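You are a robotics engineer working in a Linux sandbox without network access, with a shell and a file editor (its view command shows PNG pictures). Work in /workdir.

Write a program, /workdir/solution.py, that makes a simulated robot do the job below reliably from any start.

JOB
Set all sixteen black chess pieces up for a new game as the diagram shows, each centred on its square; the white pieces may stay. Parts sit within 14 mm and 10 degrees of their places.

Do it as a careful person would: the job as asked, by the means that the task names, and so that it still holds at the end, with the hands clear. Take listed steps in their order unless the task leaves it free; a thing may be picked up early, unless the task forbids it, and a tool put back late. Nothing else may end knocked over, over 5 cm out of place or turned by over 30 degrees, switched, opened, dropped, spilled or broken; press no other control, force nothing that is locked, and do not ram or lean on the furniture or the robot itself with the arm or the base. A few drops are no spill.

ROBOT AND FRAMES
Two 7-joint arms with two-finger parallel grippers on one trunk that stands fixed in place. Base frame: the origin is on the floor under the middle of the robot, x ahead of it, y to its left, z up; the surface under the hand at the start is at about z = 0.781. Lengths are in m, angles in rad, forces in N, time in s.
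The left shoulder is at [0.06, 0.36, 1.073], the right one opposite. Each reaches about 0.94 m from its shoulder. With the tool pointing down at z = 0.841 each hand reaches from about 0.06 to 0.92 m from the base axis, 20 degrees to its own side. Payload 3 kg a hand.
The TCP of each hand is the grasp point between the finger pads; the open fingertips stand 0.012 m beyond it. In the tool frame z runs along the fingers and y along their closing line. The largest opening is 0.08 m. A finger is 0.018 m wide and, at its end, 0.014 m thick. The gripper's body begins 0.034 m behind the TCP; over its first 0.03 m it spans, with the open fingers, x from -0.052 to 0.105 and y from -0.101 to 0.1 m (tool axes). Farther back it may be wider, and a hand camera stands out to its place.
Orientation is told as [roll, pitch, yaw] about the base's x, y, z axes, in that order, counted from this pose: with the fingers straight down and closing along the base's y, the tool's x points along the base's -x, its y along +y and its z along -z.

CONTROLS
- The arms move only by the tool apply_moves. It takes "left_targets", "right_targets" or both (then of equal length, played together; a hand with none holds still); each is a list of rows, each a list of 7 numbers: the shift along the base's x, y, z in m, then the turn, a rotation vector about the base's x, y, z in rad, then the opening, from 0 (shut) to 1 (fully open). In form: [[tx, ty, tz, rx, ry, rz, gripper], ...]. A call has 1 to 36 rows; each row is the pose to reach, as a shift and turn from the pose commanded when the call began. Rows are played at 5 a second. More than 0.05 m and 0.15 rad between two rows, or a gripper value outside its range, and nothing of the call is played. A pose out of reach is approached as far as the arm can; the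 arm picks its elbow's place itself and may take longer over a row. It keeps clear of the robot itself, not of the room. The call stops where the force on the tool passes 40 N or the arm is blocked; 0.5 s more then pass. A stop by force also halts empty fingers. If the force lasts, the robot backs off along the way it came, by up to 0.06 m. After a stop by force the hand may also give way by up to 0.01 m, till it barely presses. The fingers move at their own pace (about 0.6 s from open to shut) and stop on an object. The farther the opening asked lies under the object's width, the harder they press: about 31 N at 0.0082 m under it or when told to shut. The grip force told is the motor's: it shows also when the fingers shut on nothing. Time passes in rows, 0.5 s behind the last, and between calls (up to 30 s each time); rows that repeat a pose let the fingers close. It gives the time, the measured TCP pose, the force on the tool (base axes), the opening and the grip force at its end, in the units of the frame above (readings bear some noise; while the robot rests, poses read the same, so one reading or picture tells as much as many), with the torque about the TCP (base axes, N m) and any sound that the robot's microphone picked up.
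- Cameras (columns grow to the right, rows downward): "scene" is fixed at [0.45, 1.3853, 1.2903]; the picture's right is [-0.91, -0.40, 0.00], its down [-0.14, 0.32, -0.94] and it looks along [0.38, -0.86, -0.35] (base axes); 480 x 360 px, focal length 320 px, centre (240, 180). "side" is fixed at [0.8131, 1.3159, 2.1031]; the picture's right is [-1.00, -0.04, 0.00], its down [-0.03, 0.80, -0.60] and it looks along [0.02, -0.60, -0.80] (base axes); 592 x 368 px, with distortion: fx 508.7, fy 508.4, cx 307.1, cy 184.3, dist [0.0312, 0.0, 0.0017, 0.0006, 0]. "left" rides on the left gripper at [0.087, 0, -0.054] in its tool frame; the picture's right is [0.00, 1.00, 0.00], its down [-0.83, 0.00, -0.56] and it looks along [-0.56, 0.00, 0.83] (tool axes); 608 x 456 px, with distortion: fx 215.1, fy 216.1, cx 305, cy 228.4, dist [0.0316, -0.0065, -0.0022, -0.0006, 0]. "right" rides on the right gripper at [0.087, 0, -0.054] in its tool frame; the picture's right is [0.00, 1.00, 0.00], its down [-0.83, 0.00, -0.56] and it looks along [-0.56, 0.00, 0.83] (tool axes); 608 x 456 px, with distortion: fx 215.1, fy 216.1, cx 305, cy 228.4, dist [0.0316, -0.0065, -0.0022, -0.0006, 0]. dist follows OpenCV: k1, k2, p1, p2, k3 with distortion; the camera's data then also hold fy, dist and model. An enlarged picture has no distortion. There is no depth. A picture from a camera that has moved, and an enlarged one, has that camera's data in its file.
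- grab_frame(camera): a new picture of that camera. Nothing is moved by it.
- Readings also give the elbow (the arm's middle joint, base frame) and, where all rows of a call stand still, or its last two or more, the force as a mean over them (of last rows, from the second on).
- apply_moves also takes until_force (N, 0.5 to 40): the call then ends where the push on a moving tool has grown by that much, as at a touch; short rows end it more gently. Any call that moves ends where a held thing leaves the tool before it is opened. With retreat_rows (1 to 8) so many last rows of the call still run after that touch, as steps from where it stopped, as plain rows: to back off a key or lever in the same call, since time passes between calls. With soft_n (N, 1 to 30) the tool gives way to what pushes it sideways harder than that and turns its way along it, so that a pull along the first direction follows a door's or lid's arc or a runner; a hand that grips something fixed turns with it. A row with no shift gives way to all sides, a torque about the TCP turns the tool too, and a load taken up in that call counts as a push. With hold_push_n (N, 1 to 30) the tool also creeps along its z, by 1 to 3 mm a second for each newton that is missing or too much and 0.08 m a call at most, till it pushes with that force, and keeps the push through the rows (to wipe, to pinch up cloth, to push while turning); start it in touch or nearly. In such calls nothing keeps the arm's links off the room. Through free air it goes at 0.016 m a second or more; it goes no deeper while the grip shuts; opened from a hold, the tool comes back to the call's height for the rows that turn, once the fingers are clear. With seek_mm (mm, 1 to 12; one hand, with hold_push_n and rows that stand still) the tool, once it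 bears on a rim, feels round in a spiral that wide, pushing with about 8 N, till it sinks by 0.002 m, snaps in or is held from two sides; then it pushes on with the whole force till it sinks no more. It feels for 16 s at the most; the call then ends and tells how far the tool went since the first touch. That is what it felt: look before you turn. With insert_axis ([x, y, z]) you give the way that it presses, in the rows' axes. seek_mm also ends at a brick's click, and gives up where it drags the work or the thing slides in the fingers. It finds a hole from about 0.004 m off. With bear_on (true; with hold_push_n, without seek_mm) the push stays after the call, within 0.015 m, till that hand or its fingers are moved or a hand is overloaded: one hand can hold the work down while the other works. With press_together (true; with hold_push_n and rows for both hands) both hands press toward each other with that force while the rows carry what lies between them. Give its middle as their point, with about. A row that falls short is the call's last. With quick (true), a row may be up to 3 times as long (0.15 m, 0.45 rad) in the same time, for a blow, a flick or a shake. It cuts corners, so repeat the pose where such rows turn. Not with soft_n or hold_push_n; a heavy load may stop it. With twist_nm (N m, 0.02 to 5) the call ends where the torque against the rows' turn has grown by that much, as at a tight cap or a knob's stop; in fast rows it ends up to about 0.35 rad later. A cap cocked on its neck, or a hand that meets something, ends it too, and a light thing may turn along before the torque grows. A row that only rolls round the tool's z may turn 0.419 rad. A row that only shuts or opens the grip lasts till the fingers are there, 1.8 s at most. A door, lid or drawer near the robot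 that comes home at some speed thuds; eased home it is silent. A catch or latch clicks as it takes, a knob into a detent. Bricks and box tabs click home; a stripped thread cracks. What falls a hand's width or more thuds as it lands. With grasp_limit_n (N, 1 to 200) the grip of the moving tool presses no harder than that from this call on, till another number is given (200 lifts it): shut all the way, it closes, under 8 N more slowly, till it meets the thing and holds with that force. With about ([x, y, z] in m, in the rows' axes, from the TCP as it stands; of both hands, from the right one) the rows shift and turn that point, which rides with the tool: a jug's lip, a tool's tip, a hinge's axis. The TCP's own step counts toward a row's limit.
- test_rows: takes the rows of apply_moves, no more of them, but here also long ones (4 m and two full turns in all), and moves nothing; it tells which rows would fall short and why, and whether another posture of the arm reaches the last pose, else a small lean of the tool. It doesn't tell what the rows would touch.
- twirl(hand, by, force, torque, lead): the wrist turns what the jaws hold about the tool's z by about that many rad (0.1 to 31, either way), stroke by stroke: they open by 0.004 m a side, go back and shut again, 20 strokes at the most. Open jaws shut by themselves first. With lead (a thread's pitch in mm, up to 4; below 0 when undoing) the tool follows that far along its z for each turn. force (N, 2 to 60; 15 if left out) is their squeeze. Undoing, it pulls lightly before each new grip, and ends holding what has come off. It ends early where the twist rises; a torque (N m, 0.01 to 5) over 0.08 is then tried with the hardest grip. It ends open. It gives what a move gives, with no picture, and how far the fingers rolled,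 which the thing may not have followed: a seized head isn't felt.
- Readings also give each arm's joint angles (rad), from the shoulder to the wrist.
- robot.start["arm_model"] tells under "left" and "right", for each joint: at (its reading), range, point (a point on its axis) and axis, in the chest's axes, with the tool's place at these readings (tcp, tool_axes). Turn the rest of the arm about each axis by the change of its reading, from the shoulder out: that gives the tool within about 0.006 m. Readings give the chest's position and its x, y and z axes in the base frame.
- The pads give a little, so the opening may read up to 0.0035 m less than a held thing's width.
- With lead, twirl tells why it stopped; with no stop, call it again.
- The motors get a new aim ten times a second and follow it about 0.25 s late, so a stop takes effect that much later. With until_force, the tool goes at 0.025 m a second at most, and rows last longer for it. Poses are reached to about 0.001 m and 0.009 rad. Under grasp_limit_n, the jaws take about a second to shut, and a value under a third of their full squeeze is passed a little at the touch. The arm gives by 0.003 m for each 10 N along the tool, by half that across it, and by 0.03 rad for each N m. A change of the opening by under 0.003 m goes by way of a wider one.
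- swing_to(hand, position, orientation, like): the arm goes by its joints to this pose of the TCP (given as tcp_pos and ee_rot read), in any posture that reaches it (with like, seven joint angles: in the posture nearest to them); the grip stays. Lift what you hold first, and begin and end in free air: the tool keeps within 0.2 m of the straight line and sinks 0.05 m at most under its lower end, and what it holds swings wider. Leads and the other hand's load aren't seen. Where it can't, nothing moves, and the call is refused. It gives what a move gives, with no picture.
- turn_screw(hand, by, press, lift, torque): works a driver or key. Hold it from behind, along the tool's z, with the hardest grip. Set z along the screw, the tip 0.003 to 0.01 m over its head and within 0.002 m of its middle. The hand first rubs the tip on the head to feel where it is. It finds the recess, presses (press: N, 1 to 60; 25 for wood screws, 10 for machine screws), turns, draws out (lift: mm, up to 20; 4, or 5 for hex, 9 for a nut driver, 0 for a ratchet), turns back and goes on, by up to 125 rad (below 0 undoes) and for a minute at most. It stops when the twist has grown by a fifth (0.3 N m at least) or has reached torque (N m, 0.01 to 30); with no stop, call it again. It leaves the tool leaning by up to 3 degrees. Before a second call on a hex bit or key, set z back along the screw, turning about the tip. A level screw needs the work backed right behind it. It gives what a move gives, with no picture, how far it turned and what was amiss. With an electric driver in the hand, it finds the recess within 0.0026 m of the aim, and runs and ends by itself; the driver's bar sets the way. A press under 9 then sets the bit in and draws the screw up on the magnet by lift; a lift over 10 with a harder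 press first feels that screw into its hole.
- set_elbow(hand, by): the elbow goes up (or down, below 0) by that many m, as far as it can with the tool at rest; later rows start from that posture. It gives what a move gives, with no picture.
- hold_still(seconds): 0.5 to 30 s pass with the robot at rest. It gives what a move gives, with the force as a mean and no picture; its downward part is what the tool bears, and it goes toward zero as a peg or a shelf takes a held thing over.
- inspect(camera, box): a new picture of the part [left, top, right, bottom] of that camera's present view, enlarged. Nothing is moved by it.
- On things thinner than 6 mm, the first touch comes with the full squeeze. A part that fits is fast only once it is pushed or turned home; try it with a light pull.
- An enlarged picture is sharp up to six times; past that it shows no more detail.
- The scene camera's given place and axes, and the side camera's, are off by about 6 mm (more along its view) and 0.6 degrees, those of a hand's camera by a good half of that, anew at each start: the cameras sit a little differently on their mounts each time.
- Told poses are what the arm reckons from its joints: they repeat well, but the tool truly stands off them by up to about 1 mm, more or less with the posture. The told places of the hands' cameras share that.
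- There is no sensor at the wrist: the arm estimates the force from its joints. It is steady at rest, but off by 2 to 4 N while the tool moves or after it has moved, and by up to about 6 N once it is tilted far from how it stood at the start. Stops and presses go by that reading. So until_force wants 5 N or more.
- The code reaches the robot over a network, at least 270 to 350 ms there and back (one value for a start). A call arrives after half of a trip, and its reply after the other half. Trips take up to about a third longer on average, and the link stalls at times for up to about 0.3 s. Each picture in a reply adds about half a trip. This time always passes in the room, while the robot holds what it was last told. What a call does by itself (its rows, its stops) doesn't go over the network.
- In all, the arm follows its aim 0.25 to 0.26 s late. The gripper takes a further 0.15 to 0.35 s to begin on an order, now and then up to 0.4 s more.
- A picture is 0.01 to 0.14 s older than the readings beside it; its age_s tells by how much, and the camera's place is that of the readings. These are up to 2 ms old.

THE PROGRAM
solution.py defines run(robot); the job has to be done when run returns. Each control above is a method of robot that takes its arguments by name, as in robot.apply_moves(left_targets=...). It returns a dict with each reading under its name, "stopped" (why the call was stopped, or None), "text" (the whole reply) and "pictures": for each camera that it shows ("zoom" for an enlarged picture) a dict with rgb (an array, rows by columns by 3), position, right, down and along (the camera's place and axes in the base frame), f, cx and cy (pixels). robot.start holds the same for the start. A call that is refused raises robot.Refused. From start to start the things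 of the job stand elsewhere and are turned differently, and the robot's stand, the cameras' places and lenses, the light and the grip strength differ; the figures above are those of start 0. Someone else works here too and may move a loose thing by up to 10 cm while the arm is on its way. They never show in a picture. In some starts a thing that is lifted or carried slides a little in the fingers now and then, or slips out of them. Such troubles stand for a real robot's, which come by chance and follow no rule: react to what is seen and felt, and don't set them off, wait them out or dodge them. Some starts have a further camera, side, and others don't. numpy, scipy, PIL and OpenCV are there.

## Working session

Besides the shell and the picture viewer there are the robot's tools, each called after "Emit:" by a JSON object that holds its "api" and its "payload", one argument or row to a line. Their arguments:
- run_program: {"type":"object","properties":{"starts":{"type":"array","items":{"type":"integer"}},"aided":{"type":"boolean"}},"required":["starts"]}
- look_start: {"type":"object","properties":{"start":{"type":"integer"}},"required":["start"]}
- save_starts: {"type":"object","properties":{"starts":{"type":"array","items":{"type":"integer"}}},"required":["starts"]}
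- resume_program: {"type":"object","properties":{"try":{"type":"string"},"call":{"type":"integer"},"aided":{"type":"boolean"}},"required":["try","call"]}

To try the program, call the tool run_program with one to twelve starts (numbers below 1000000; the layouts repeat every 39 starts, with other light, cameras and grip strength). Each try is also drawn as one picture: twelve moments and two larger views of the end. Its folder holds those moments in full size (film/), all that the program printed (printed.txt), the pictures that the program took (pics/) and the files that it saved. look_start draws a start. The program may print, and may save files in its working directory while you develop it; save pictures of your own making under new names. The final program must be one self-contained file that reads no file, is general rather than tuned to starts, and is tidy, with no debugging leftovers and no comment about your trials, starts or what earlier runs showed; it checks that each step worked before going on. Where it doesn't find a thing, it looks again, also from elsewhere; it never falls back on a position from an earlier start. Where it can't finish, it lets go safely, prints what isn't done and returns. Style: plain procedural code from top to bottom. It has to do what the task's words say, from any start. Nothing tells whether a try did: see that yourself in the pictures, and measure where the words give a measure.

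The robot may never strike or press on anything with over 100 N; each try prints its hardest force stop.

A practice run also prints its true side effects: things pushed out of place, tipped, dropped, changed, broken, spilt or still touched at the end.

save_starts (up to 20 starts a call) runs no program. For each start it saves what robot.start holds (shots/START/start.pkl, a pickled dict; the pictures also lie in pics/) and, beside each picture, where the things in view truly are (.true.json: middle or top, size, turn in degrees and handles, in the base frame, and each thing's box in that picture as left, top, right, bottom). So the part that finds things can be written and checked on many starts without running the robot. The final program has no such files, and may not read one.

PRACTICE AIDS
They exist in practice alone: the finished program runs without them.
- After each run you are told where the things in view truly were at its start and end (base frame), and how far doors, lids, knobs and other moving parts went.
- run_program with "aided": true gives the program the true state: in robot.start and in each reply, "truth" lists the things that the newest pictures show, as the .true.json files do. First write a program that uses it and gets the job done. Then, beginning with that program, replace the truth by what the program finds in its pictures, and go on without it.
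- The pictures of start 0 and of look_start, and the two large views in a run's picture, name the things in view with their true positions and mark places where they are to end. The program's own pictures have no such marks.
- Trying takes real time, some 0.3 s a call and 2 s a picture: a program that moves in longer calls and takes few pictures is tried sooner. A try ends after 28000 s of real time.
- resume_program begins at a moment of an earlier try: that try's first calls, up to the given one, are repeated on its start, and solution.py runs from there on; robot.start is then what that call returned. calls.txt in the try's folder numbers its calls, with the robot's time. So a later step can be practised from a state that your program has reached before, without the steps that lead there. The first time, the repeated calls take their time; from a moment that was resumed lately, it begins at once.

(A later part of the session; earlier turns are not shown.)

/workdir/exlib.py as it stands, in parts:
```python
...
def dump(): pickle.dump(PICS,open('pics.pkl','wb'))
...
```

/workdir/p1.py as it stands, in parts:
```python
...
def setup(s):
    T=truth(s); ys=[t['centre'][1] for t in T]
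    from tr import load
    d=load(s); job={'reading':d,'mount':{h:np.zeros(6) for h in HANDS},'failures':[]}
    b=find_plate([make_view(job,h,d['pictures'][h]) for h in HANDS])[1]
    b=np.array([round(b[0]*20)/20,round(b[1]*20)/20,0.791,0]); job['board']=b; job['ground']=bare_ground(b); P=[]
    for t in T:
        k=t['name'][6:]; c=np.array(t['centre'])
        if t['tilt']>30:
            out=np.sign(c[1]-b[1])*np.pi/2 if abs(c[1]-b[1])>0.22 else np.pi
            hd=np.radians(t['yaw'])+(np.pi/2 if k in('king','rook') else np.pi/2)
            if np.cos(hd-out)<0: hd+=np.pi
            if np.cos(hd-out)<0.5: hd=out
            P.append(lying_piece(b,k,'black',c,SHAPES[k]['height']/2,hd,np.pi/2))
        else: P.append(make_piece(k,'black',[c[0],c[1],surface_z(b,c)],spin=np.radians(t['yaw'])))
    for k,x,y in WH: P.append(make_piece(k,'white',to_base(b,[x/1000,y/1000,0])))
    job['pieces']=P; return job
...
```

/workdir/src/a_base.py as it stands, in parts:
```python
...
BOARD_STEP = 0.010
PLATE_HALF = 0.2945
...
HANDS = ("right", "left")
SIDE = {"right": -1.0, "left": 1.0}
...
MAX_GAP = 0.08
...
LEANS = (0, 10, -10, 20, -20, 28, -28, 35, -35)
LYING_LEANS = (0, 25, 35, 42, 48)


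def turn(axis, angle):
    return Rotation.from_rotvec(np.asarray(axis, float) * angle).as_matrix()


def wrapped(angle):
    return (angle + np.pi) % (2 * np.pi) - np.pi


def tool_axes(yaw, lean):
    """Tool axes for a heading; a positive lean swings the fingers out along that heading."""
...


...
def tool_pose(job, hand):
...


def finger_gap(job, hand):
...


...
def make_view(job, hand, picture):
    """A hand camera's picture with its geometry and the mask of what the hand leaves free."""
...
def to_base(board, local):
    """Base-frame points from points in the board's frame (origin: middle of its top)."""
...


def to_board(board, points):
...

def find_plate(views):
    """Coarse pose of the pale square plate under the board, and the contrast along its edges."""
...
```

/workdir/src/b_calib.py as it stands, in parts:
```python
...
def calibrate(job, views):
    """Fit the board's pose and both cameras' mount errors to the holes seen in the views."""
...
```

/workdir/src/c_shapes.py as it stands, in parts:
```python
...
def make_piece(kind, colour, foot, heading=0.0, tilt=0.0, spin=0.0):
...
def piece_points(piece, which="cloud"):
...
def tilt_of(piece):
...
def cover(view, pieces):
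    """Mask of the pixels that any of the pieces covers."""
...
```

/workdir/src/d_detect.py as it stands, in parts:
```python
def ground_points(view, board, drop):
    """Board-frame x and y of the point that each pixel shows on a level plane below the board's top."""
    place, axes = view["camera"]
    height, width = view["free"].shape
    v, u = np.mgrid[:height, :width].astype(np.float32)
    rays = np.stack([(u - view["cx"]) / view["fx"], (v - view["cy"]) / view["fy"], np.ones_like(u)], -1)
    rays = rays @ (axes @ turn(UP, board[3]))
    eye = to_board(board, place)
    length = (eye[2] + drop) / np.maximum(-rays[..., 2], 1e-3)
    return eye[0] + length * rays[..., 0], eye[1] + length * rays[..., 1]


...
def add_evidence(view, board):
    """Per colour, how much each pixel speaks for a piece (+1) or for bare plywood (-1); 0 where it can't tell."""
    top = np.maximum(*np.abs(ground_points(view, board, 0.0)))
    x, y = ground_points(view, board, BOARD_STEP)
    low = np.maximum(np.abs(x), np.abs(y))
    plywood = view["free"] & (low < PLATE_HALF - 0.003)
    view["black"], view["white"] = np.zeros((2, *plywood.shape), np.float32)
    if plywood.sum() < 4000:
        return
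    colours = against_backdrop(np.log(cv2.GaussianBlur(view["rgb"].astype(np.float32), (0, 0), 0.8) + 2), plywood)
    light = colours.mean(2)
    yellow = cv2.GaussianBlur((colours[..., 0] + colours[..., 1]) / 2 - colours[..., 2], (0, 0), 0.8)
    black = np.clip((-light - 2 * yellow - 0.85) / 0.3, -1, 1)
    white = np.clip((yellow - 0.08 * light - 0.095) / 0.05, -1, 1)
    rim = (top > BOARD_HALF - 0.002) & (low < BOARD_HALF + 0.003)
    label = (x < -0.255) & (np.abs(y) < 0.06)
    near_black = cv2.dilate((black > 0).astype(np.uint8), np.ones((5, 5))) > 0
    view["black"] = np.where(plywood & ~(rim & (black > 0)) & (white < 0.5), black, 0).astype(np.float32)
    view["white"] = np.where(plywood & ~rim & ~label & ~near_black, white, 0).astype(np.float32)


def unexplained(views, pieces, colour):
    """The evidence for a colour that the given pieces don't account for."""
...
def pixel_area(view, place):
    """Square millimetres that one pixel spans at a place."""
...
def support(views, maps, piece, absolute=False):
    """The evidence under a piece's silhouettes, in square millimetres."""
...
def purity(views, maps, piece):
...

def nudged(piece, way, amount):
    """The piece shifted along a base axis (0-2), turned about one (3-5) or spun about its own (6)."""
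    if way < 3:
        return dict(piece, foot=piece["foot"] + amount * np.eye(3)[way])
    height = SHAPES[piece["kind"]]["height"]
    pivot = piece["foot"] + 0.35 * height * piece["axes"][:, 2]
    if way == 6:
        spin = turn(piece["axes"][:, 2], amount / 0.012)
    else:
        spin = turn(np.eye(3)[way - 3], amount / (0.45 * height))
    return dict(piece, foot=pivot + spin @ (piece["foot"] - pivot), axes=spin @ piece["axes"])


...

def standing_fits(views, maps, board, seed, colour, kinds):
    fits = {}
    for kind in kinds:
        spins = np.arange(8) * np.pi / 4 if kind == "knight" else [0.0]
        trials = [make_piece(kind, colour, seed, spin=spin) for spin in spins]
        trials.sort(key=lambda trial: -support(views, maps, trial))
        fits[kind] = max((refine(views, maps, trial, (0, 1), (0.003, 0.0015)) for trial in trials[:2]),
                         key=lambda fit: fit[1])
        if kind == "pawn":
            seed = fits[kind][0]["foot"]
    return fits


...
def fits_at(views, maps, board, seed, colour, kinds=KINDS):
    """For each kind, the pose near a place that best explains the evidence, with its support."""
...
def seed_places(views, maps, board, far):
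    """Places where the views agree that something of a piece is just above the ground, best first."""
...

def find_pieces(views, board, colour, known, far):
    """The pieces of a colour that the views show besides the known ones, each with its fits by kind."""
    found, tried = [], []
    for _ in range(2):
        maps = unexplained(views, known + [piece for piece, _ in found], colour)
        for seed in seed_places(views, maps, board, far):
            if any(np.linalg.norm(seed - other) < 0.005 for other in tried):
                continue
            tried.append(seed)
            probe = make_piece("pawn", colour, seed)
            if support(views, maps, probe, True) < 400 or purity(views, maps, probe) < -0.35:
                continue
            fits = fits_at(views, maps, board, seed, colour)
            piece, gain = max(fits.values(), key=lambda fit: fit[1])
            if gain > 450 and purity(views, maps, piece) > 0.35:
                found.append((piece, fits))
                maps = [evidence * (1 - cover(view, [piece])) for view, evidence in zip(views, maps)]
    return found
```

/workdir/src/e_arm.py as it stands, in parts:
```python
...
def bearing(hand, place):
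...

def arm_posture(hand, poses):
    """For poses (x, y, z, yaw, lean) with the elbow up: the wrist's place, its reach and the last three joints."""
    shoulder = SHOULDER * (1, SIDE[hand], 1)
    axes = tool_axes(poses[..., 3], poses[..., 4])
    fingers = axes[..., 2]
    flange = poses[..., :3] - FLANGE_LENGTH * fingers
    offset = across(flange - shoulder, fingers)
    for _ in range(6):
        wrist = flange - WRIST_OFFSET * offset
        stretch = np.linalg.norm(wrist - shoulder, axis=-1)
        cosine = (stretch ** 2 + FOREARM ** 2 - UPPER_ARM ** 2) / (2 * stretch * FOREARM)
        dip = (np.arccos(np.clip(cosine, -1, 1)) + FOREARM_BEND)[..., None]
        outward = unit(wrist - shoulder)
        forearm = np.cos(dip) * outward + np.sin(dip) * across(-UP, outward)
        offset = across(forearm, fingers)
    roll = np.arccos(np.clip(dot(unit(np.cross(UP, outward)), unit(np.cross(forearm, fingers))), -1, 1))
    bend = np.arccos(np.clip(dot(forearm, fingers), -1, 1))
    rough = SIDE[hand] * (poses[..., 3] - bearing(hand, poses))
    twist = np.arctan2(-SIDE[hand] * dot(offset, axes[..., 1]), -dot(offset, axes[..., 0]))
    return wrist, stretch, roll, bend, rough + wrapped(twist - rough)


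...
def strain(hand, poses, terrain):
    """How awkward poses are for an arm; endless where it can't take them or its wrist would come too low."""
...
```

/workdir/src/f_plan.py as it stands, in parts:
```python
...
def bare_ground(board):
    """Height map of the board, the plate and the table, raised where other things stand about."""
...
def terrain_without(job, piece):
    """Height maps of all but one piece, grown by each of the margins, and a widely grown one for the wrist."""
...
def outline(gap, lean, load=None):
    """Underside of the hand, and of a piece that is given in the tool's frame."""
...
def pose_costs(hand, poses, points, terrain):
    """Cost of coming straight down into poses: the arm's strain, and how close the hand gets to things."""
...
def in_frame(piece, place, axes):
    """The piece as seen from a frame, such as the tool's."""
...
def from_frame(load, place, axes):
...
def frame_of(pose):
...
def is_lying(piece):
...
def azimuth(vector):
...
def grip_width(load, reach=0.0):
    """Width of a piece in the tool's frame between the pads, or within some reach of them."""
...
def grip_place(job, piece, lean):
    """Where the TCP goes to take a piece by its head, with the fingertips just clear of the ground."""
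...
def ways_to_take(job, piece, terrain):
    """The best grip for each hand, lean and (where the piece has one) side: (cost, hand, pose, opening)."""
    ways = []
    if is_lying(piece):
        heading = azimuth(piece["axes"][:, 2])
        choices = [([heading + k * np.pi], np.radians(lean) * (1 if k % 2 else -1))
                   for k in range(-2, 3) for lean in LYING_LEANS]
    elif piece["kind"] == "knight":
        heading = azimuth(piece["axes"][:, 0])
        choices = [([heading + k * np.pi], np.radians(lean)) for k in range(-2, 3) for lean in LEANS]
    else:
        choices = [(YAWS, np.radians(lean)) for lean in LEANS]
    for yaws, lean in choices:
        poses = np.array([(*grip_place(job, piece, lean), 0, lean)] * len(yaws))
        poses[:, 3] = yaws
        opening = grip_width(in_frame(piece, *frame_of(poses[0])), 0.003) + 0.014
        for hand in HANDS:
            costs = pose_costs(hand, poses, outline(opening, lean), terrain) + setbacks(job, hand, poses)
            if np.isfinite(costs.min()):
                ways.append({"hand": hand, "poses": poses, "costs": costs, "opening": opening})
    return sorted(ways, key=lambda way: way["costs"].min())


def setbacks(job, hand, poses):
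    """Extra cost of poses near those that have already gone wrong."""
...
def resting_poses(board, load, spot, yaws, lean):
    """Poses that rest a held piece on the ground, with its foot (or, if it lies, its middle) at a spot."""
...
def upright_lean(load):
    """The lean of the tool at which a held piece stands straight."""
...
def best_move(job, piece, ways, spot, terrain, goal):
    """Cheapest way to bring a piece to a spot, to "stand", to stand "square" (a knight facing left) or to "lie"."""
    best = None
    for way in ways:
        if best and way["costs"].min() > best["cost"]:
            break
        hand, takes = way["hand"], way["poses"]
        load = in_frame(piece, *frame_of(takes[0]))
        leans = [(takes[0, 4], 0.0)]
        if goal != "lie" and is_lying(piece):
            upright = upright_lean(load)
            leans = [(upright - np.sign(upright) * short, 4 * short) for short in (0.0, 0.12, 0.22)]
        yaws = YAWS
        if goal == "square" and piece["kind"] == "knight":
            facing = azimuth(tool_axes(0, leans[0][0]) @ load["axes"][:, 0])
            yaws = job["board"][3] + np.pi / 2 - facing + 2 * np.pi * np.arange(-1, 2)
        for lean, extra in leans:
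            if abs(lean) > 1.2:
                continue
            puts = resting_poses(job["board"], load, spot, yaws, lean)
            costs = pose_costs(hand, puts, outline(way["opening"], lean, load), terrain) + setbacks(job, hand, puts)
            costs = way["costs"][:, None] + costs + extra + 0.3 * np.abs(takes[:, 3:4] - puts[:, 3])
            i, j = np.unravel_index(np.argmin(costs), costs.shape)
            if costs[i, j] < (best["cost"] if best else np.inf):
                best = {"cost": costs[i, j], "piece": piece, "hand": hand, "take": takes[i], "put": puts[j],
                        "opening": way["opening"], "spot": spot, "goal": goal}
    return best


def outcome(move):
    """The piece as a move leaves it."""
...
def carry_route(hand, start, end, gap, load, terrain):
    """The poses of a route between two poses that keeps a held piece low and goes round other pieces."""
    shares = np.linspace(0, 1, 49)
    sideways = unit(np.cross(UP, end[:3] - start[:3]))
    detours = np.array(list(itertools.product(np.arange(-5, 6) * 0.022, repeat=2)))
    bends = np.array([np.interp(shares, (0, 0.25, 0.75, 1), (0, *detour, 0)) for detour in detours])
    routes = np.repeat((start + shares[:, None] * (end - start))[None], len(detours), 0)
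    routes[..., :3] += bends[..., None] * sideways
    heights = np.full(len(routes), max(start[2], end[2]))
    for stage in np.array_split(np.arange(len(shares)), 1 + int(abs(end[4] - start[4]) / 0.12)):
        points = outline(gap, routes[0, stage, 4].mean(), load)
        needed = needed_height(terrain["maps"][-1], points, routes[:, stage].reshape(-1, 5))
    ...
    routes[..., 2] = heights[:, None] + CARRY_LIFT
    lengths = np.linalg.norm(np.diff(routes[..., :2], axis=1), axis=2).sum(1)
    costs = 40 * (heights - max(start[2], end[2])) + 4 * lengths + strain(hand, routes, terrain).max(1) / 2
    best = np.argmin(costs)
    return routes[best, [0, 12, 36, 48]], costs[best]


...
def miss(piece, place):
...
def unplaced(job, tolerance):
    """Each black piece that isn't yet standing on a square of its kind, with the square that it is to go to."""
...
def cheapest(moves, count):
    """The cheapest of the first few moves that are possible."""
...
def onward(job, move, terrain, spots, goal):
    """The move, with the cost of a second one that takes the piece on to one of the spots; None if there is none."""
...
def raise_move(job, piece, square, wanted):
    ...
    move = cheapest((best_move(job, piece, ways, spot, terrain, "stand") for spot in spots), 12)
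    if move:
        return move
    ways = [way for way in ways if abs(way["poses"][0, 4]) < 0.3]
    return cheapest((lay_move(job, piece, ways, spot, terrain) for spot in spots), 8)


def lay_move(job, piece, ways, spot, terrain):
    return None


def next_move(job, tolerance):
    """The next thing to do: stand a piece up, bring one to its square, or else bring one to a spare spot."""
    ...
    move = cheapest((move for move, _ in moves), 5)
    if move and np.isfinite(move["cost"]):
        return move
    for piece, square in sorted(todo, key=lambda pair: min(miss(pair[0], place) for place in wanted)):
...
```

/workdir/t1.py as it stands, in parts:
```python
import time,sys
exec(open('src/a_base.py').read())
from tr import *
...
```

```bash
cd /workdir; python - <<'EOF'
s=open('src/f_plan.py').read()
s=s.replace('''    return cheapest((lay_move(job, piece, ways, spot, terrain) for spot in spots), 8)


def lay_move(job, piece, ways, spot, terrain):
    return None
''','''    moves = (best_move(job, piece, ways, spot, terrain, "lie") for spot in spots)
    return cheapest((onward(job, move, terrain, spots, "stand") for move in moves), 4)
''')
s=s.replace('''        if goal == "square" and piece["kind"] == "knight":
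            facing = azimuth(tool_axes(0, leans[0][0]) @ load["axes"][:, 0])
            yaws = job["board"][3] + np.pi / 2 - facing + 2 * np.pi * np.arange(-1, 2)
''','''        level = tool_axes(0, leans[0][0]) @ load["axes"]
        if goal == "lie":
            yaws = job["board"][3] + np.pi - azimuth(level[:, 2]) + 2 * np.pi * np.arange(-1, 2)
        elif goal == "square" and piece["kind"] == "knight":
            yaws = job["board"][3] + np.pi / 2 - azimuth(level[:, 0]) + 2 * np.pi * np.arange(-1, 2)
''')
s=s.replace('''            costs = pose_costs(hand, poses, outline(opening, lean), terrain) + setbacks(job, hand, poses)
''','''            costs = pose_costs(hand, poses, outline(opening, lean), terrain) + setbacks(job, hand, poses)
            costs += 0.15 * np.abs(poses[:, 3] - hand_pose(job, hand)[3]) + 0.5 * (hand != job["working"])
''')
s=s.replace('''strain(hand, routes, terrain).max(1) / 2
''','''np.minimum(strain(hand, routes, terrain), 40).max(1) / 2
''')
s=s.replace('''    if move and np.isfinite(move["cost"]):
''','''    if move:
''')
open('src/f_plan.py','w').write(s)

s=open('src/e_arm.py').read()
s=s.replace('''def arm_posture(''','''def hand_pose(job, hand):
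    """The hand's present pose as (x, y, z, yaw, lean), with the yaw wound as the last joint is."""
    place, axes = tool_pose(job, hand)
    rough = bearing(hand, place) + SIDE[hand] * job["reading"][hand + "_joint angles"][6]
    yaw = np.arctan2(-axes[0, 1], axes[1, 1])
    return np.array([*place, rough + wrapped(yaw - rough), np.arctan2(-axes[2, 0], -axes[2, 2])])


def arm_posture(''')
open('src/e_arm.py','w').write(s)

s=open('src/d_detect.py').read()
a=s.index('def nudged'); b=s.index('def standing_fits')
s=s[:a]+'''def nudged(piece, way, amount, frame):
    """The piece shifted along an axis of the frame (0-2), turned about one (3-5) or spun about its own (6)."""
    if way < 3:
        return dict(piece, foot=piece["foot"] + amount * frame[:, way])
    height = SHAPES[piece["kind"]]["height"]
    pivot = piece["foot"] + 0.35 * height * piece["axes"][:, 2]
    if way == 6:
        spin = turn(piece["axes"][:, 2], amount / 0.012)
    else:
        spin = turn(frame[:, way - 3], amount / (0.45 * height))
    return dict(piece, foot=pivot + spin @ (piece["foot"] - pivot), axes=spin @ piece["axes"])


def refine(views, maps, piece, ways, steps=(0.003, 0.0015, 0.0007, 0.0003), frame=np.eye(3)):
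    """Climb to the pose with the most support; gives the piece and its support."""
    views = [dict(view, weight=pixel_area(view, piece["foot"])) for view in views]
    ways = tuple(ways) + ((6,) if piece["kind"] == "knight" else ())
    best = support(views, maps, piece)
    for step in steps:
        for _ in range(6):
            before = best
            for way in ways:
                for sign in (1, -1):
                    trial = nudged(piece, way, sign * step, frame)
                    gain = support(views, maps, trial)
                    if gain > best:
                        piece, best = trial, gain
                        break
            if best == before:
                break
    return piece, best


'''+s[b:]
a=s.index('def find_pieces')
s=s[:a]+'''def axis_points(piece):
    return piece["foot"] + np.linspace(0.005, SHAPES[piece["kind"]]["height"], 8)[:, None] * piece["axes"][:, 2]


def overlaps(piece, other):
    return np.linalg.norm(axis_points(piece)[:, None] - axis_points(other), axis=2).min() < 0.015


def find_pieces(views, board, colour, known, far):
    """The pieces of a colour that the views show besides the known ones, each with its fits by kind."""
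    found, tried = [], []
    for _ in range(2):
        maps = unexplained(views, known + [piece for piece, _ in found], colour)
        for seed in seed_places(views, maps, board, far):
            if any(np.linalg.norm(seed - other) < 0.005 for other in tried):
                continue
            tried.append(seed)
            probe = make_piece("pawn", colour, seed)
            if support(views, maps, probe, True) < 400 or purity(views, maps, probe) < -0.35:
                continue
            fits = fits_at(views, maps, board, seed, colour)
            piece, gain = max(fits.values(), key=lambda fit: fit[1])
            if gain > 450 and purity(views, maps, piece) > 0.35 and not any(
                    overlaps(piece, other) for other in known + [other for other, _ in found]):
                found.append((piece, fits))
                maps = [evidence * (1 - cover(view, [piece])) for view, evidence in zip(views, maps)]
    return found


def polished(views, maps, piece):
    """The best pose near a piece's; one that stands is only taken to lean where that fits clearly better."""
    if tilt_of(piece) > 0.7:
        return refine(views, maps, piece, range(6), (0.0015, 0.0007))
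    straight = refine(views, maps, piece, (0, 1), (0.0015, 0.0007))
    leaning = refine(views, maps, straight[0], (0, 1, 3, 4), (0.0015, 0.0007))
    return leaning if leaning[1] > 1.04 * straight[1] and tilt_of(leaning[0]) > 0.1 else straight


def name_black_pieces(views, found):
    """The found pieces, given the kinds of a full set in the way that fits the views best."""
    slots = BACK_RANK + ("pawn",) * 8
    pieces = [piece for piece, _ in found]
    fits = []
    for index, (_, rough) in enumerate(found):
        maps = unexplained(views, pieces[:index] + pieces[index + 1:], "black")
        top = max(gain for _, gain in rough.values())
        fits.append({kind: polished(views, maps, piece) if gain > 0.6 * top else (piece, support(views, maps, piece))
                     for kind, (piece, gain) in rough.items()})
    gains = np.array([[fit[kind][1] for kind in slots] for fit in fits]).reshape(len(fits), len(slots))
    return [fits[i][slots[j]][0] for i, j in zip(*linear_sum_assignment(gains, maximize=True))]


def stray_area(view, pieces):
    """Size in square millimetres of the largest black patch that none of the pieces accounts for."""
    stray = (view["black"] > 0.9) & (cv2.dilate(cover(view, pieces), np.ones((15, 15))) == 0)
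    stray = cv2.morphologyEx(stray.astype(np.uint8), cv2.MORPH_OPEN, np.ones((5, 5)))
    count, labels = cv2.connectedComponents(stray)
    return max(np.bincount(labels.ravel(), view["pixel areas"].ravel())[1:count], default=0.0)
'''
s=s.replace('''    return eye[0] + length * rays[..., 0], eye[1] + length * rays[..., 1]
''','''    return eye[0] + length * rays[..., 0], eye[1] + length * rays[..., 1], length
''').replace('''"""Board-frame x and y of the point that each pixel shows on a level plane below the board's top."""''','''"""Board-frame x and y, and the depth, of what each pixel shows on a level plane below the board's top."""''')
s=s.replace('''    top = np.maximum(*np.abs(ground_points(view, board, 0.0)))
    x, y = ground_points(view, board, BOARD_STEP)
''','''    top = np.maximum(*np.abs(ground_points(view, board, 0.0)[:2]))
    x, y, depth = ground_points(view, board, BOARD_STEP)
    view["pixel areas"] = (1000 * depth / view["fx"]) ** 2
''')
open('src/d_detect.py','w').write(s)
s=open('src/a_base.py').read()
s=s.replace('''LYING_LEANS = (0, 25, 35, 42, 48)
''','''LYING_LEANS = (0, 25, 35, 42, 48)
TRANSIT_HEIGHT = 0.15
WIDE_BOX = [90, 0, 518, 321]
# Poses of the left hand (x, y, z, yaw, lean), the survey's from the board's middle; the right hand mirrors them.
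PARKED = (0.38, 0.42, 1.05, 0.0, 0.0)
SURVEY = ((-0.31, 0.10, 0.19, -0.2, 0.3), (-0.21, 0.0, 0.21, 0.6, 0.1),
          (-0.18, 0.11, 0.26, 0.0, 0.17), (-0.08, 0.24, 0.23, -1.15, 0.1))
''')
open('src/a_base.py','w').write(s)
EOF
cat > src/g_act.py <<'EOF'


def travel(job, hand, poses, gap, step=0.04):
    """Go straight from pose to pose, pausing at each corner; tells whether the hand got there unstopped."""
    path, last = [], hand_pose(job, hand)
    for pose in poses:
        change = pose - last
        count = int(max(1, np.ceil(np.linalg.norm(change[:3]) / step), np.ceil(np.linalg.norm(change[3:]) / 0.12)))
        path += [last + change * share for share in np.arange(1, count + 1) / count] + [pose]
        last = pose
    del path[-1]
    while path:
        start = hand_pose(job, hand)
        place, axes = tool_pose(job, hand)
        part = list(itertools.takewhile(lambda pose: np.abs(pose - start)[3:].sum() < 1.7, path[:36])) or path[:1]
        path = path[len(part):]
        rows = [[*(pose[:3] - place), *Rotation.from_matrix(frame_of(pose)[1] @ axes.T).as_rotvec(), gap / MAX_GAP]
                for pose in part]
        job["reading"] = job["robot"].apply_moves(**{hand + "_targets": np.array(rows).tolist()})
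        if job["reading"]["stopped"] or not arrived(job, hand, part[-1], 0.015):
            return False
    return True


def arrived(job, hand, pose, tolerance):
    error = hand_pose(job, hand) - pose
    return np.linalg.norm(error[:3]) < tolerance and np.linalg.norm(error[3:]) < 6 * tolerance


def set_gap(job, hand, gap):
    job["reading"] = job["robot"].apply_moves(**{hand + "_targets": [[0, 0, 0, 0, 0, 0, gap / MAX_GAP]]})


def at_height(pose, z):
    return np.array([pose[0], pose[1], z, pose[3], pose[4]])


def transit(job, hand, goal, gap):
    """Go to a pose above the pieces, changing the lean where on the way the arm finds that easiest."""
    start = hand_pose(job, hand)
    safe = job["board"][2] + TRANSIT_HEIGHT
    first, last = at_height(start, max(start[2], safe)), at_height(goal, max(goal[2], safe))
    middles = [np.append(first[:4] + share * (last[:4] - first[:4]), lean)
               for share in (0.5, 0.0, 1.0) for lean in ((first[4] + last[4]) / 2, first[4], last[4], 0.0)]
    terrain = {"wide": job["ground"]}
    worst = [np.minimum(strain(hand, np.vstack([np.linspace(first, middle, 12), np.linspace(middle, last, 12)]),
                               terrain), 40).max() for middle in middles]
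    best = int(np.argmin(np.array(worst) + 0.5 * (np.arange(len(worst)) > 0)))
    poses = [first] * bool(first[2] > start[2] + 0.002) + [middles[best]] * (best > 0) + [last]
    return travel(job, hand, poses + [goal] * bool(last[2] > goal[2]), gap)


def mirrored(pose, hand):
    return np.array(pose) * (1, SIDE[hand], 1, SIDE[hand], 1)


def make_room_for(job, hand):
    """Park the hand or hands that aren't to work."""
    for other in HANDS:
        if other != hand and not arrived(job, other, mirrored(PARKED, other), 0.02):
            transit(job, other, mirrored(PARKED, other), 0.04)
    job["working"] = hand


def take_view(job, hand):
    return make_view(job, hand, job["robot"].inspect(camera=hand, box=WIDE_BOX)["pictures"]["zoom"])


def look(job, hand):
    view = take_view(job, hand)
    add_evidence(view, job["board"])
    return view


def survey(job):
    """Look at the whole board from both sides and find all pieces afresh; tells whether the board was seen well."""
    views = []
    for hand in sorted(HANDS, key=lambda hand: hand != job["working"]):
        make_room_for(job, hand)
        for pose in SURVEY:
            pose = mirrored(pose, hand)
            transit(job, hand, np.array([*to_base(job["board"], pose[:3]), pose[3] + job["board"][3], pose[4]]), MAX_GAP)
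            views.append(take_view(job, hand))
    matches, error = calibrate(job, views)
    if matches < 150 or error > 0.8:
        return False
    board = job["board"]
    for view in views:
        add_evidence(view, board)
    black = name_black_pieces(views, find_pieces(views, board, "black", [], PLATE_HALF))
    job["pieces"] = black + [piece for piece, _ in find_pieces(views, board, "white", black, 0.165)]
    job["ground"] = bare_ground(board)
    return True


def others(job, piece):
    return [other for other in job["pieces"] if other is not piece]


def confirm(job, view, piece):
    """Bring a piece's pose up to date from a close view; tells whether all in that view is as it should be."""
    maps = unexplained([view], others(job, piece), piece["colour"])
    seen, _ = refine([view], maps, piece, (0, 1, 5) if is_lying(piece) else (0, 1))
    if purity([view], maps, seen) < 0.55 or miss(seen, piece["foot"]) > 0.012:
        return False
    piece.update(seen)
    return stray_area(view, job["pieces"]) < 150


def hover_pose(job, pose, gap):
    """The pose straight above, with all of the hand higher than the tallest piece."""
    return at_height(pose, job["board"][2] + SHAPES["king"]["height"] + 0.012 - outline(gap, pose[4])[:, 2].min())


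def follow(job, take, before, piece):
    """A grip planned for a piece's earlier pose, moved along to its present one."""
    axis = 2 if is_lying(piece) else 0
    yaw = take[3] + wrapped(azimuth(piece["axes"][:, axis]) - azimuth(before["axes"][:, axis]))
    return np.array([*grip_place(job, piece, take[4]), yaw, take[4]])


def let_go(job, hand, gap):
    """Open the fingers where they are and rise clear of the pieces."""
    set_gap(job, hand, gap)
    return travel(job, hand, [hover_pose(job, hand_pose(job, hand), gap)], gap, 0.025)


def pick_up(job, move, take):
    """Come down over the piece and grip it; gives the piece in the tool's frame, or None."""
    hand = move["hand"]
    if not travel(job, hand, [at_height(take, hand_pose(job, hand)[2]), take], move["opening"], 0.02):
        return None
    if not arrived(job, hand, take, 0.004):
        return None
    load = in_frame(move["piece"], *tool_pose(job, hand))
    load["foot"][1] -= (load["foot"] + GRIP_HEIGHT[load["kind"]][0] * load["axes"][:, 2])[1]
    set_gap(job, hand, 0.0)
    return load if abs(finger_gap(job, hand) + 0.001 - grip_width(load)) < 0.006 else None


def seen_in_hand(job, hand, piece, load):
    """How the held piece really sits in the fingers, and whether all else in view is as it should be."""
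    view = look(job, hand)
    place, axes = tool_pose(job, hand)
    maps = unexplained([view], others(job, piece), piece["colour"])
    seen, _ = refine([view], maps, from_frame(load, place, axes), (0, 1, 2, 3, 4), frame=axes)
    return in_frame(seen, place, axes), stray_area(view, others(job, piece) + [seen]) < 150


def carry_out(job, move):
    """Do one move, checking each step; tells whether the known places of the pieces still hold."""
    hand, piece, opening = move["hand"], move["piece"], move["opening"]
    make_room_for(job, hand)
    if not transit(job, hand, hover_pose(job, move["take"], opening), opening):
        job["failures"].append((hand, move["take"]))
        return False
    before = dict(piece)
    if not confirm(job, look(job, hand), piece):
        return False
    take = follow(job, move["take"], before, piece)
    if np.linalg.norm(take[:3] - move["take"][:3]) > 0.004:
        return True
    load = pick_up(job, move, take)
    if load is None:
        job["failures"].append((hand, move["take"]))
        let_go(job, hand, opening)
        return False
    route, _ = carry_route(hand, take, move["put"], opening, load, terrain_without(job, piece))
    if not travel(job, hand, route, 0.0, 0.025):
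        let_go(job, hand, opening)
        return False
    seen, clear = seen_in_hand(job, hand, piece, load)
    put = resting_poses(job["board"], load, move["spot"], move["put"][3], move["put"][4])
    travel(job, hand, [at_height(put, route[-1, 2]), put], 0.0, 0.012)
    piece.update(outcome(dict(move, take=take, put=put)))
    return let_go(job, hand, opening) and confirm(job, look(job, hand), piece)


def run(robot):
    job = {"robot": robot, "reading": robot.start, "mount": {hand: np.zeros(6) for hand in HANDS},
           "pieces": [], "failures": [], "working": "right"}
    contrast, job["board"] = find_plate([make_view(job, hand, robot.start["pictures"][hand]) for hand in HANDS])
    job["ground"] = bare_ground(job["board"])
    for _ in range(5):
        if not survey(job):
            continue
        if not unplaced(job, 0.007):
            break
        for _ in range(30):
            move = next_move(job, 0.007)
            if move is None or not carry_out(job, move):
                break
    make_room_for(job, None)
EOF
cat > devtail.py <<'EOF'


# ---- development logging (never in the final file) ----
import pickle as _pk, time as _tm
np.set_printoptions(suppress=True, linewidth=220, precision=3)
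_LOG = {"views": [], "surveys": []}
def _wrap(name):
    def deco(f):
        g = globals()[name]
        globals()[name] = lambda *a, **k: f(g, *a, **k)
    return deco
def _b(job, p): return (to_board(job["board"], p[:3]) * 1000).round(1).tolist()
def _pc(job, p): return f"{p['colour'][0]}{p['kind']} {_b(job, p['foot'])} tilt {np.degrees(tilt_of(p)):.0f}" + (f" az {np.degrees(azimuth(p['axes'][:, 2 if tilt_of(p) > .1 else 0])):.0f}" if p['kind'] == 'knight' or tilt_of(p) > .1 else "")
def _t(job): return f"[{job['reading']['t']:.0f}s #{_LOG.get('n', 0)}]"
@_wrap("take_view")
def _(g, job, hand, *a):
    v = g(job, hand, *a)
    _LOG["views"].append(dict(view={k: (cv2.imencode('.png', x)[1] if k == 'rgb' else np.packbits(x) if k == 'free' else x) for k, x in v.items()}, board=job["board"].copy(), mount={h: m.copy() for h, m in job["mount"].items()}, pieces=[dict(p) for p in job["pieces"]], gap=finger_gap(job, hand), t=job['reading']['t'], truth=job['reading'].get('truth')))
    return v
@_wrap("survey")
def _(g, job, *a):
    n = len(_LOG["views"]); t = _tm.process_time(); r = g(job, *a)
    _LOG["surveys"].append((n, len(_LOG["views"])))
    print(_t(job), "SURVEY", r, f"views {n}..", "board", job["board"], f"cpu {_tm.process_time() - t:.0f}", "black", sum(p['colour'] == 'black' for p in job['pieces']), "todo", len(unplaced(job, 0.007)))
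    print("    " + " | ".join(_pc(job, p) for p in job["pieces"]))
    _pk.dump(_LOG, open("log.pkl", "wb"))
    return r
@_wrap("carry_out")
def _(g, job, m):
    d = np.degrees
    print(_t(job), f"MOVE {_pc(job, m['piece'])} {m['goal']} {m['hand']} -> {_b(job, m['spot'])[:2]} yaw {d(m['take'][3]):.0f}>{d(m['put'][3]):.0f} lean {d(m['take'][4]):.0f}>{d(m['put'][4]):.0f} cost {m['cost']:.1f}")
    r = g(job, m)
    if not r: print(_t(job), "  FAILED")
    return r
@_wrap("confirm")
def _(g, job, view, piece):
    b = dict(piece); r = g(job, view, piece); maps = unexplained([view], others(job, piece), piece["colour"])
    print(f"    confirm v{len(_LOG['views']) - 1} {r} shift {((piece['foot'] - b['foot']) * 1000).round(1)[:2]} purity {purity([view], maps, piece):.2f} stray {stray_area(view, job['pieces']):.0f}", _pc(job, piece))
    return r
@_wrap("pick_up")
def _(g, job, m, take):
    r = g(job, m, take); h = m["hand"]; e = hand_pose(job, h) - take
    print(f"    pick {r is not None} err {(e[:3] * 1000).round(1)} {np.degrees(e[3:]).round(1)} gap {finger_gap(job, h) * 1000:.1f} exp {grip_width(in_frame(m['piece'], *frame_of(take))) * 1000:.1f} F {job['reading'][h + '_force']} q {np.round(job['reading'][h + '_joint angles'], 2)}")
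    return r
@_wrap("seen_in_hand")
def _(g, job, hand, piece, load):
    r = g(job, hand, piece, load); s = r[0]
    _LOG["views"][-1].update(load=dict(load), index=[p is piece for p in job["pieces"]].index(True))
    print(f"    in hand v{len(_LOG['views']) - 1} clear {r[1]} gap {finger_gap(job, hand) * 1000:.1f} dfoot {((s['foot'] - load['foot']) * 1000).round(1)} dlean {np.degrees(upright_lean(s) - upright_lean(load)):.1f} side {np.degrees(np.arcsin(s['axes'][1, 2])):.1f} lift {1000 * (piece_points(from_frame(load, *tool_pose(job, hand)))[:, 2].min() - job['board'][2]):.0f}")
    return r
@_wrap("travel")
def _(g, job, hand, poses, gap, *a, **k):
    r = g(job, hand, poses, gap, *a, **k); R = job["reading"]
    if not r or np.linalg.norm(R[hand + '_force']) > 9:
        print(_t(job), "    travel", r, hand, "stopped", R["stopped"], "at", hand_pose(job, hand), "goal", poses[-1], "gap", finger_gap(job, hand), "F", R[hand + "_force"], "q", np.round(R[hand + "_joint angles"], 2), "|", [l for l in R["text"].splitlines() if "sound" in l or "short" in l])
    return r
class _Count:
    def __init__(self, robot): self._r = robot
    def __getattr__(self, n):
        x = getattr(self._r, n)
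        if n in ("start", "Refused"): return x
        def f(*a, **k):
            _LOG["n"] = _LOG.get("n", 0) + 1
            r = x(*a, **k)
            s = [l for l in r.get("text", "").splitlines() if "sound" in l.lower()]
            if s: print("    SOUND", _LOG["n"], s)
            return r
        return f
@_wrap("run")
def _(g, robot):
    try: g(_Count(robot))
    finally:
        _pk.dump(_LOG, open("log.pkl", "wb")); print("END calls", _LOG.get("n"), "views", len(_LOG["views"]))
_run = run
def run(robot): _run(robot)
EOF
cat > build.sh <<'EOF'
#!/bin/bash
cd /workdir; cat src/*.py > solution.py; [ "$1" = final ] || cat devtail.py >> solution.py; python -c "import solution"
EOF
chmod +x build.sh; ./build.sh
sed -i "s/'failures':\[\]}/'failures':[],'working':'right'}/" p1.py
(python p1.py 4 13 22 25 7 37 > /tmp/a.txt &  python p1.py 23 > /tmp/b.txt; python p1.py 8 5 20 30 26 >> /tmp/b.txt; wait); cat /tmp/a.txt /tmp/b.txt
```

```text
4 moves 19 left [] lifts [10, 10, 35, 10, 10, 10, 38, 10, 10, 10, 10, 12, 10, 26, 10, 96] maxcost 17.2 t 14
13 moves 15 left [('knight', np.True_)] lifts [10, 10, 10, 10, 10, 10, 10, 10, 10, 10, 12, 12, 64, 50, 64] maxcost 6.0 t 10
22 moves 21 left [] lifts [10, 10, 29, 10, 10, 10, 20, 10, 10, 12, 12, 12, 64, 38, 37, 96] maxcost 10.5 t 12
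25 moves 18 left [('king', np.True_)] lifts [10, 10, 20, 10, 26, 10, 10, 10, 10, 10, 13, 41, 32, 64, 82] maxcost 11.4 t 12
7 moves 20 left [] lifts [10, 10, 10, 10, 25, 10, 10, 10, 10, 15, 29, 62, 64, 32, 58, 96] maxcost 11.8 t 12
37 moves 18 left [] lifts [10, 20, 20, 10, 10, 10, 10, 10, 10, 14, 18, 64, 64, 13, 64, 39] maxcost 8.4 t 12
   pawn   lie    r [-102, -276]->[-267, -81] yaw 78->0 lean 0->0 open 29 cost 11.8
   pawn   stand  l [-267, -81]->[-255, 26] yaw 0->-120 lean 25->-61 open 29 cost 7.6
   bishop square r [-146, -94]->[-189, -81] yaw 0->0 lean -10->-10 open 28 cost 0.3 lift 10
   rook   square r [-194, -6]->[-189, -189] yaw 0->0 lean -10->-10 open 34 cost 1.1 lift 10
   king   square r [-208, 135]->[-189, -27] yaw 0->0 lean -10->-10 open 31 cost 0.8 lift 10
   knight square r [-91, -133]->[-189, -135] yaw -37->90 lean -10->-10 open 28 cost 1.7 lift 10
   rook   square r [-16, 74]->[-189, 189] yaw 0->-15 lean 10->10 open 34 cost 2.2 lift 29
   pawn   square r [-109, 178]->[-135, 189] yaw -15->-15 lean 10->10 open 29 cost 2.3 lift 10
   pawn   square r [-97, 82]->[-135, 81] yaw 45->45 lean 0->0 open 29 cost 2.4 lift 10
   pawn   square r [-98, 34]->[-135, 27] yaw 75->75 lean 0->0 open 29 cost 2.4 lift 10
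   pawn   square r [-27, -189]->[-135, -189] yaw 15->15 lean -10->-10 open 29 cost 2.6 lift 10
   pawn   square l [-53, 149]->[-135, 135] yaw -30->-30 lean 0->0 open 29 cost 3.0 lift 12
   pawn   square r [-8, -139]->[-135, -135] yaw -45->-45 lean 0->0 open 29 cost 3.1 lift 12
   queen  square r [29, -22]->[-189, 27] yaw 60->120 lean 20->20 open 32 cost 4.2 lift 64
   pawn   square r [-17, -13]->[-135, -81] yaw 0->0 lean 0->0 open 29 cost 5.2 lift 41
   bishop square r [40, 33]->[-189, 81] yaw 180->120 lean -20->-20 open 28 cost 5.5 lift 64
   pawn   square r [-255, 27]->[-135, -27] yaw 150->0 lean -20->-20 open 29 cost 10.9 lift 96
23 moves 17 left [('knight', np.True_)] lifts [10, 10, 10, 10, 29, 10, 10, 10, 10, 12, 12, 64, 40, 64, 96] maxcost 11.8 t 13
8 moves 16 left [] lifts [10, 10, 10, 10, 10, 10, 10, 12, 10, 28, 13, 18, 43, 64, 64, 64] maxcost 13.5 t 13
5 moves 17 left [('pawn', np.True_)] lifts [10, 10, 10, 30, 10, 18, 10, 10, 10, 11, 10, 10, 21, 89, 39] maxcost 11.9 t 10
20 moves 17 left [('king', np.True_)] lifts [10, 10, 32, 10, 29, 10, 21, 10, 10, 10, 34, 24, 40, 64, 64] maxcost 11.8 t 12
30 moves 16 left [('pawn', np.True_)] lifts [10, 10, 20, 10, 10, 10, 10, 10, 11, 28, 10, 27, 41, 64, 64] maxcost 7.2 t 13
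26 moves 17 left [] lifts [10, 10, 19, 10, 10, 12, 11, 29, 10, 12, 18, 41, 64, 58, 64, 64] maxcost 8.1 t 11
```

Emit:
{"api": "run_program", "payload": {
  "starts": [0]
}}

```text
start 0: the program ran to its end; ended at 420 s after 233 calls; force stops 0; side effects: none; picture: runs/007_start0/film.png
truly, at the start (base frame, m): black rook middle [0.772, 0.142, 0.818], turned -150.0 degrees; black knight middle [0.78, 0.263, 0.82], turned -155.0 degrees; black bishop middle [0.819, 0.074, 0.824], turned -4.0 degrees; black queen middle [0.823, 0.021, 0.829], turned -63.0 degrees; black king middle [0.595, 0.208, 0.834], turned -42.0 degrees; black bishop middle [0.692, -0.027, 0.824], turned 2.0 degrees; black knight middle [0.704, -0.085, 0.82], turned -8.0 degrees; black rook middle [0.593, 0.013, 0.818], turned -109.0 degrees; black pawn middle [0.73, 0.251, 0.813], turned -86.0 degrees; black pawn middle [0.708, 0.189, 0.813], turned -76.0 degrees; black pawn middle [0.723, 0.142, 0.813], turned -100.0 degrees; black pawn middle [0.703, 0.078, 0.813], turned -77.0 degrees; black pawn middle [0.771, 0.032, 0.813], turned -84.0 degrees; black pawn middle [0.785, -0.15, 0.813], turned -104.0 degrees; black pawn middle [0.761, -0.095, 0.813], turned -88.0 degrees; black pawn middle [0.72, -0.15, 0.813], turned -90.0 degrees
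truly, at the end (base frame, m): black rook middle [0.612, 0.237, 0.818], turned -135.0 degrees; black knight middle [0.611, 0.187, 0.82], turned 90.0 degrees; black bishop middle [0.609, 0.128, 0.824], turned -64.0 degrees; black queen middle [0.609, 0.076, 0.829], turned -153.0 degrees; black king middle [0.612, 0.021, 0.834], turned -42.0 degrees; black bishop middle [0.613, -0.033, 0.824], turned 1.0 degrees; black knight middle [0.611, -0.082, 0.82], turned 98.0 degrees; black rook middle [0.612, -0.143, 0.818], turned -109.0 degrees; black pawn middle [0.663, 0.238, 0.813], turned -86.0 degrees; black pawn middle [0.667, 0.184, 0.813], turned -77.0 degrees; black pawn middle [0.666, 0.129, 0.813], turned -115.0 degrees; black pawn middle [0.664, 0.075, 0.813], turned -77.0 degrees; black pawn middle [0.666, 0.023, 0.813], turned 52.0 degrees; black pawn middle [0.667, -0.139, 0.813], turned -118.0 degrees; black pawn middle [0.667, -0.03, 0.813], turned -88.0 degrees; black pawn middle [0.669, -0.083, 0.814], turned -90.0 degrees
8.5, 0.0] tilt 0 | bqueen [-191.7, 26.0, 0.0] tilt 0 | bbishop [-188.5, -81.8, 0.0] tilt 0 | bknight [-188.5, 136.8, 0.0] tilt 0 az -101 | bknight [-190.0, -131.0, 0.0] tilt 0 az 104 | bbishop [-190.3, 79.0, 0.0] tilt 0 | brook [-188.5, 186.8, 0.0] tilt 0 | bpawn [-134.5, -78.5, 0.0] tilt 0 | brook [-189.2, -191.7, 0.0] tilt 0 | bpawn [-135.0, -26.5, 0.0] tilt 0 | bpawn [-137.0, 26.2, 0.0] tilt 0 | bpawn [-135.2, -133.4, 0.1] tilt 7 az -20 | bpawn [-134.5, 79.5, 0.0] tilt 0 | bpawn [-137.8, 188.2, 0.0] tilt 0 | bpawn [-133.8, 134.2, 0.0] tilt 0 | bpawn [-134.3, -188.0, 0.0] tilt 0 | wknight [62.0, -125.5, 0.0] tilt 0 az -99 | wknight [82.5, 82.0, 0.0] tilt 0 az -21 | wpawn [133.5, 82.0, 0.0] tilt 0 | wpawn [137.0, -133.0, 0.0] tilt 0 | wpawn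 [-27.5, -82.0, 0.0] tilt 0 | wpawn [-75.5, -22.5, 0.0] tilt 0 | wpawn [134.0, 134.0, 0.0] tilt 0 | wpawn [133.0, -79.5, 0.0] tilt 0 | wpawn [136.0, 28.5, 0.0] tilt 0
[359s #204] MOVE bpawn [-135.2, -133.4, 0.1] tilt 7 az -20 square right -> [-135.0, -135.0] yaw 135>135 lean 0>0 cost 2.3
    confirm v64 True shift [-0.3 -2.3] purity 0.93 stray 32 bpawn [-135.5, -135.7, 0.1] tilt 7 az -20
    pick True err [ 0.2 -0.3  0.7] [-0.3 -0. ] gap 13.6 exp 15.6 F [0.3, 1.6, -0.5] q [-0.31  0.95  0.87  1.68 -0.87  0.95 -1.44]
    in hand v65 clear True gap 13.6 dfoot [ 0.4  0.5 -1.2] dlean 1.4 side -4.9 lift 10
    confirm v66 True shift [0.8 0.7] purity 0.78 stray 30 bpawn [-134.2, -134.3, 0.1] tilt 0
[411s #232] SURVEY True views 67.. board [ 0.8    0.05   0.791 -0.003] cpu 5 black 16 todo 0
    bqueen [-191.7, 26.7, 0.0] tilt 0 | bking [-189.0, -28.5, 0.0] tilt 0 | bbishop [-188.5, -81.8, 0.0] tilt 0 | bknight [-189.2, 136.8, 0.0] tilt 0 az -101 | bknight [-190.0, -130.3, 0.0] tilt 0 az 104 | bbishop [-191.0, 79.0, 0.0] tilt 0 | brook [-188.5, 186.8, 0.0] tilt 0 | bpawn [-135.0, -26.5, 0.0] tilt 0 | bpawn [-137.0, 26.2, 0.0] tilt 0 | brook [-189.2, -191.7, 0.0] tilt 0 | bpawn [-134.5, -78.5, 0.0] tilt 0 | bpawn [-135.0, 79.5, 0.0] tilt 0 | bpawn [-133.0, -131.8, 0.0] tilt 0 | bpawn [-134.3, -188.0, 0.0] tilt 0 | bpawn [-134.5, 133.5, 0.0] tilt 0 | bpawn [-138.5, 187.5, 0.0] tilt 0 | wknight [81.0, 82.0, 0.0] tilt 0 az -24 | wknight [61.5, -124.5, 0.0] tilt 0 az -97 | wpawn [134.0, 82.5, 0.0] tilt 0 | wpawn [137.0, -133.0, 0.0] tilt 0 | wpawn [-27.5, -82.0, 0.0] tilt 0 | wpawn [-75.5, -22.5, 0.0] tilt 0 | wpawn [132.5, 134.0, 0.0] tilt 0 | wpawn [133.0, -79.5, 0.0] tilt 0 | wpawn [136.0, 28.5, 0.0] tilt 0
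END calls 233 views 75
```

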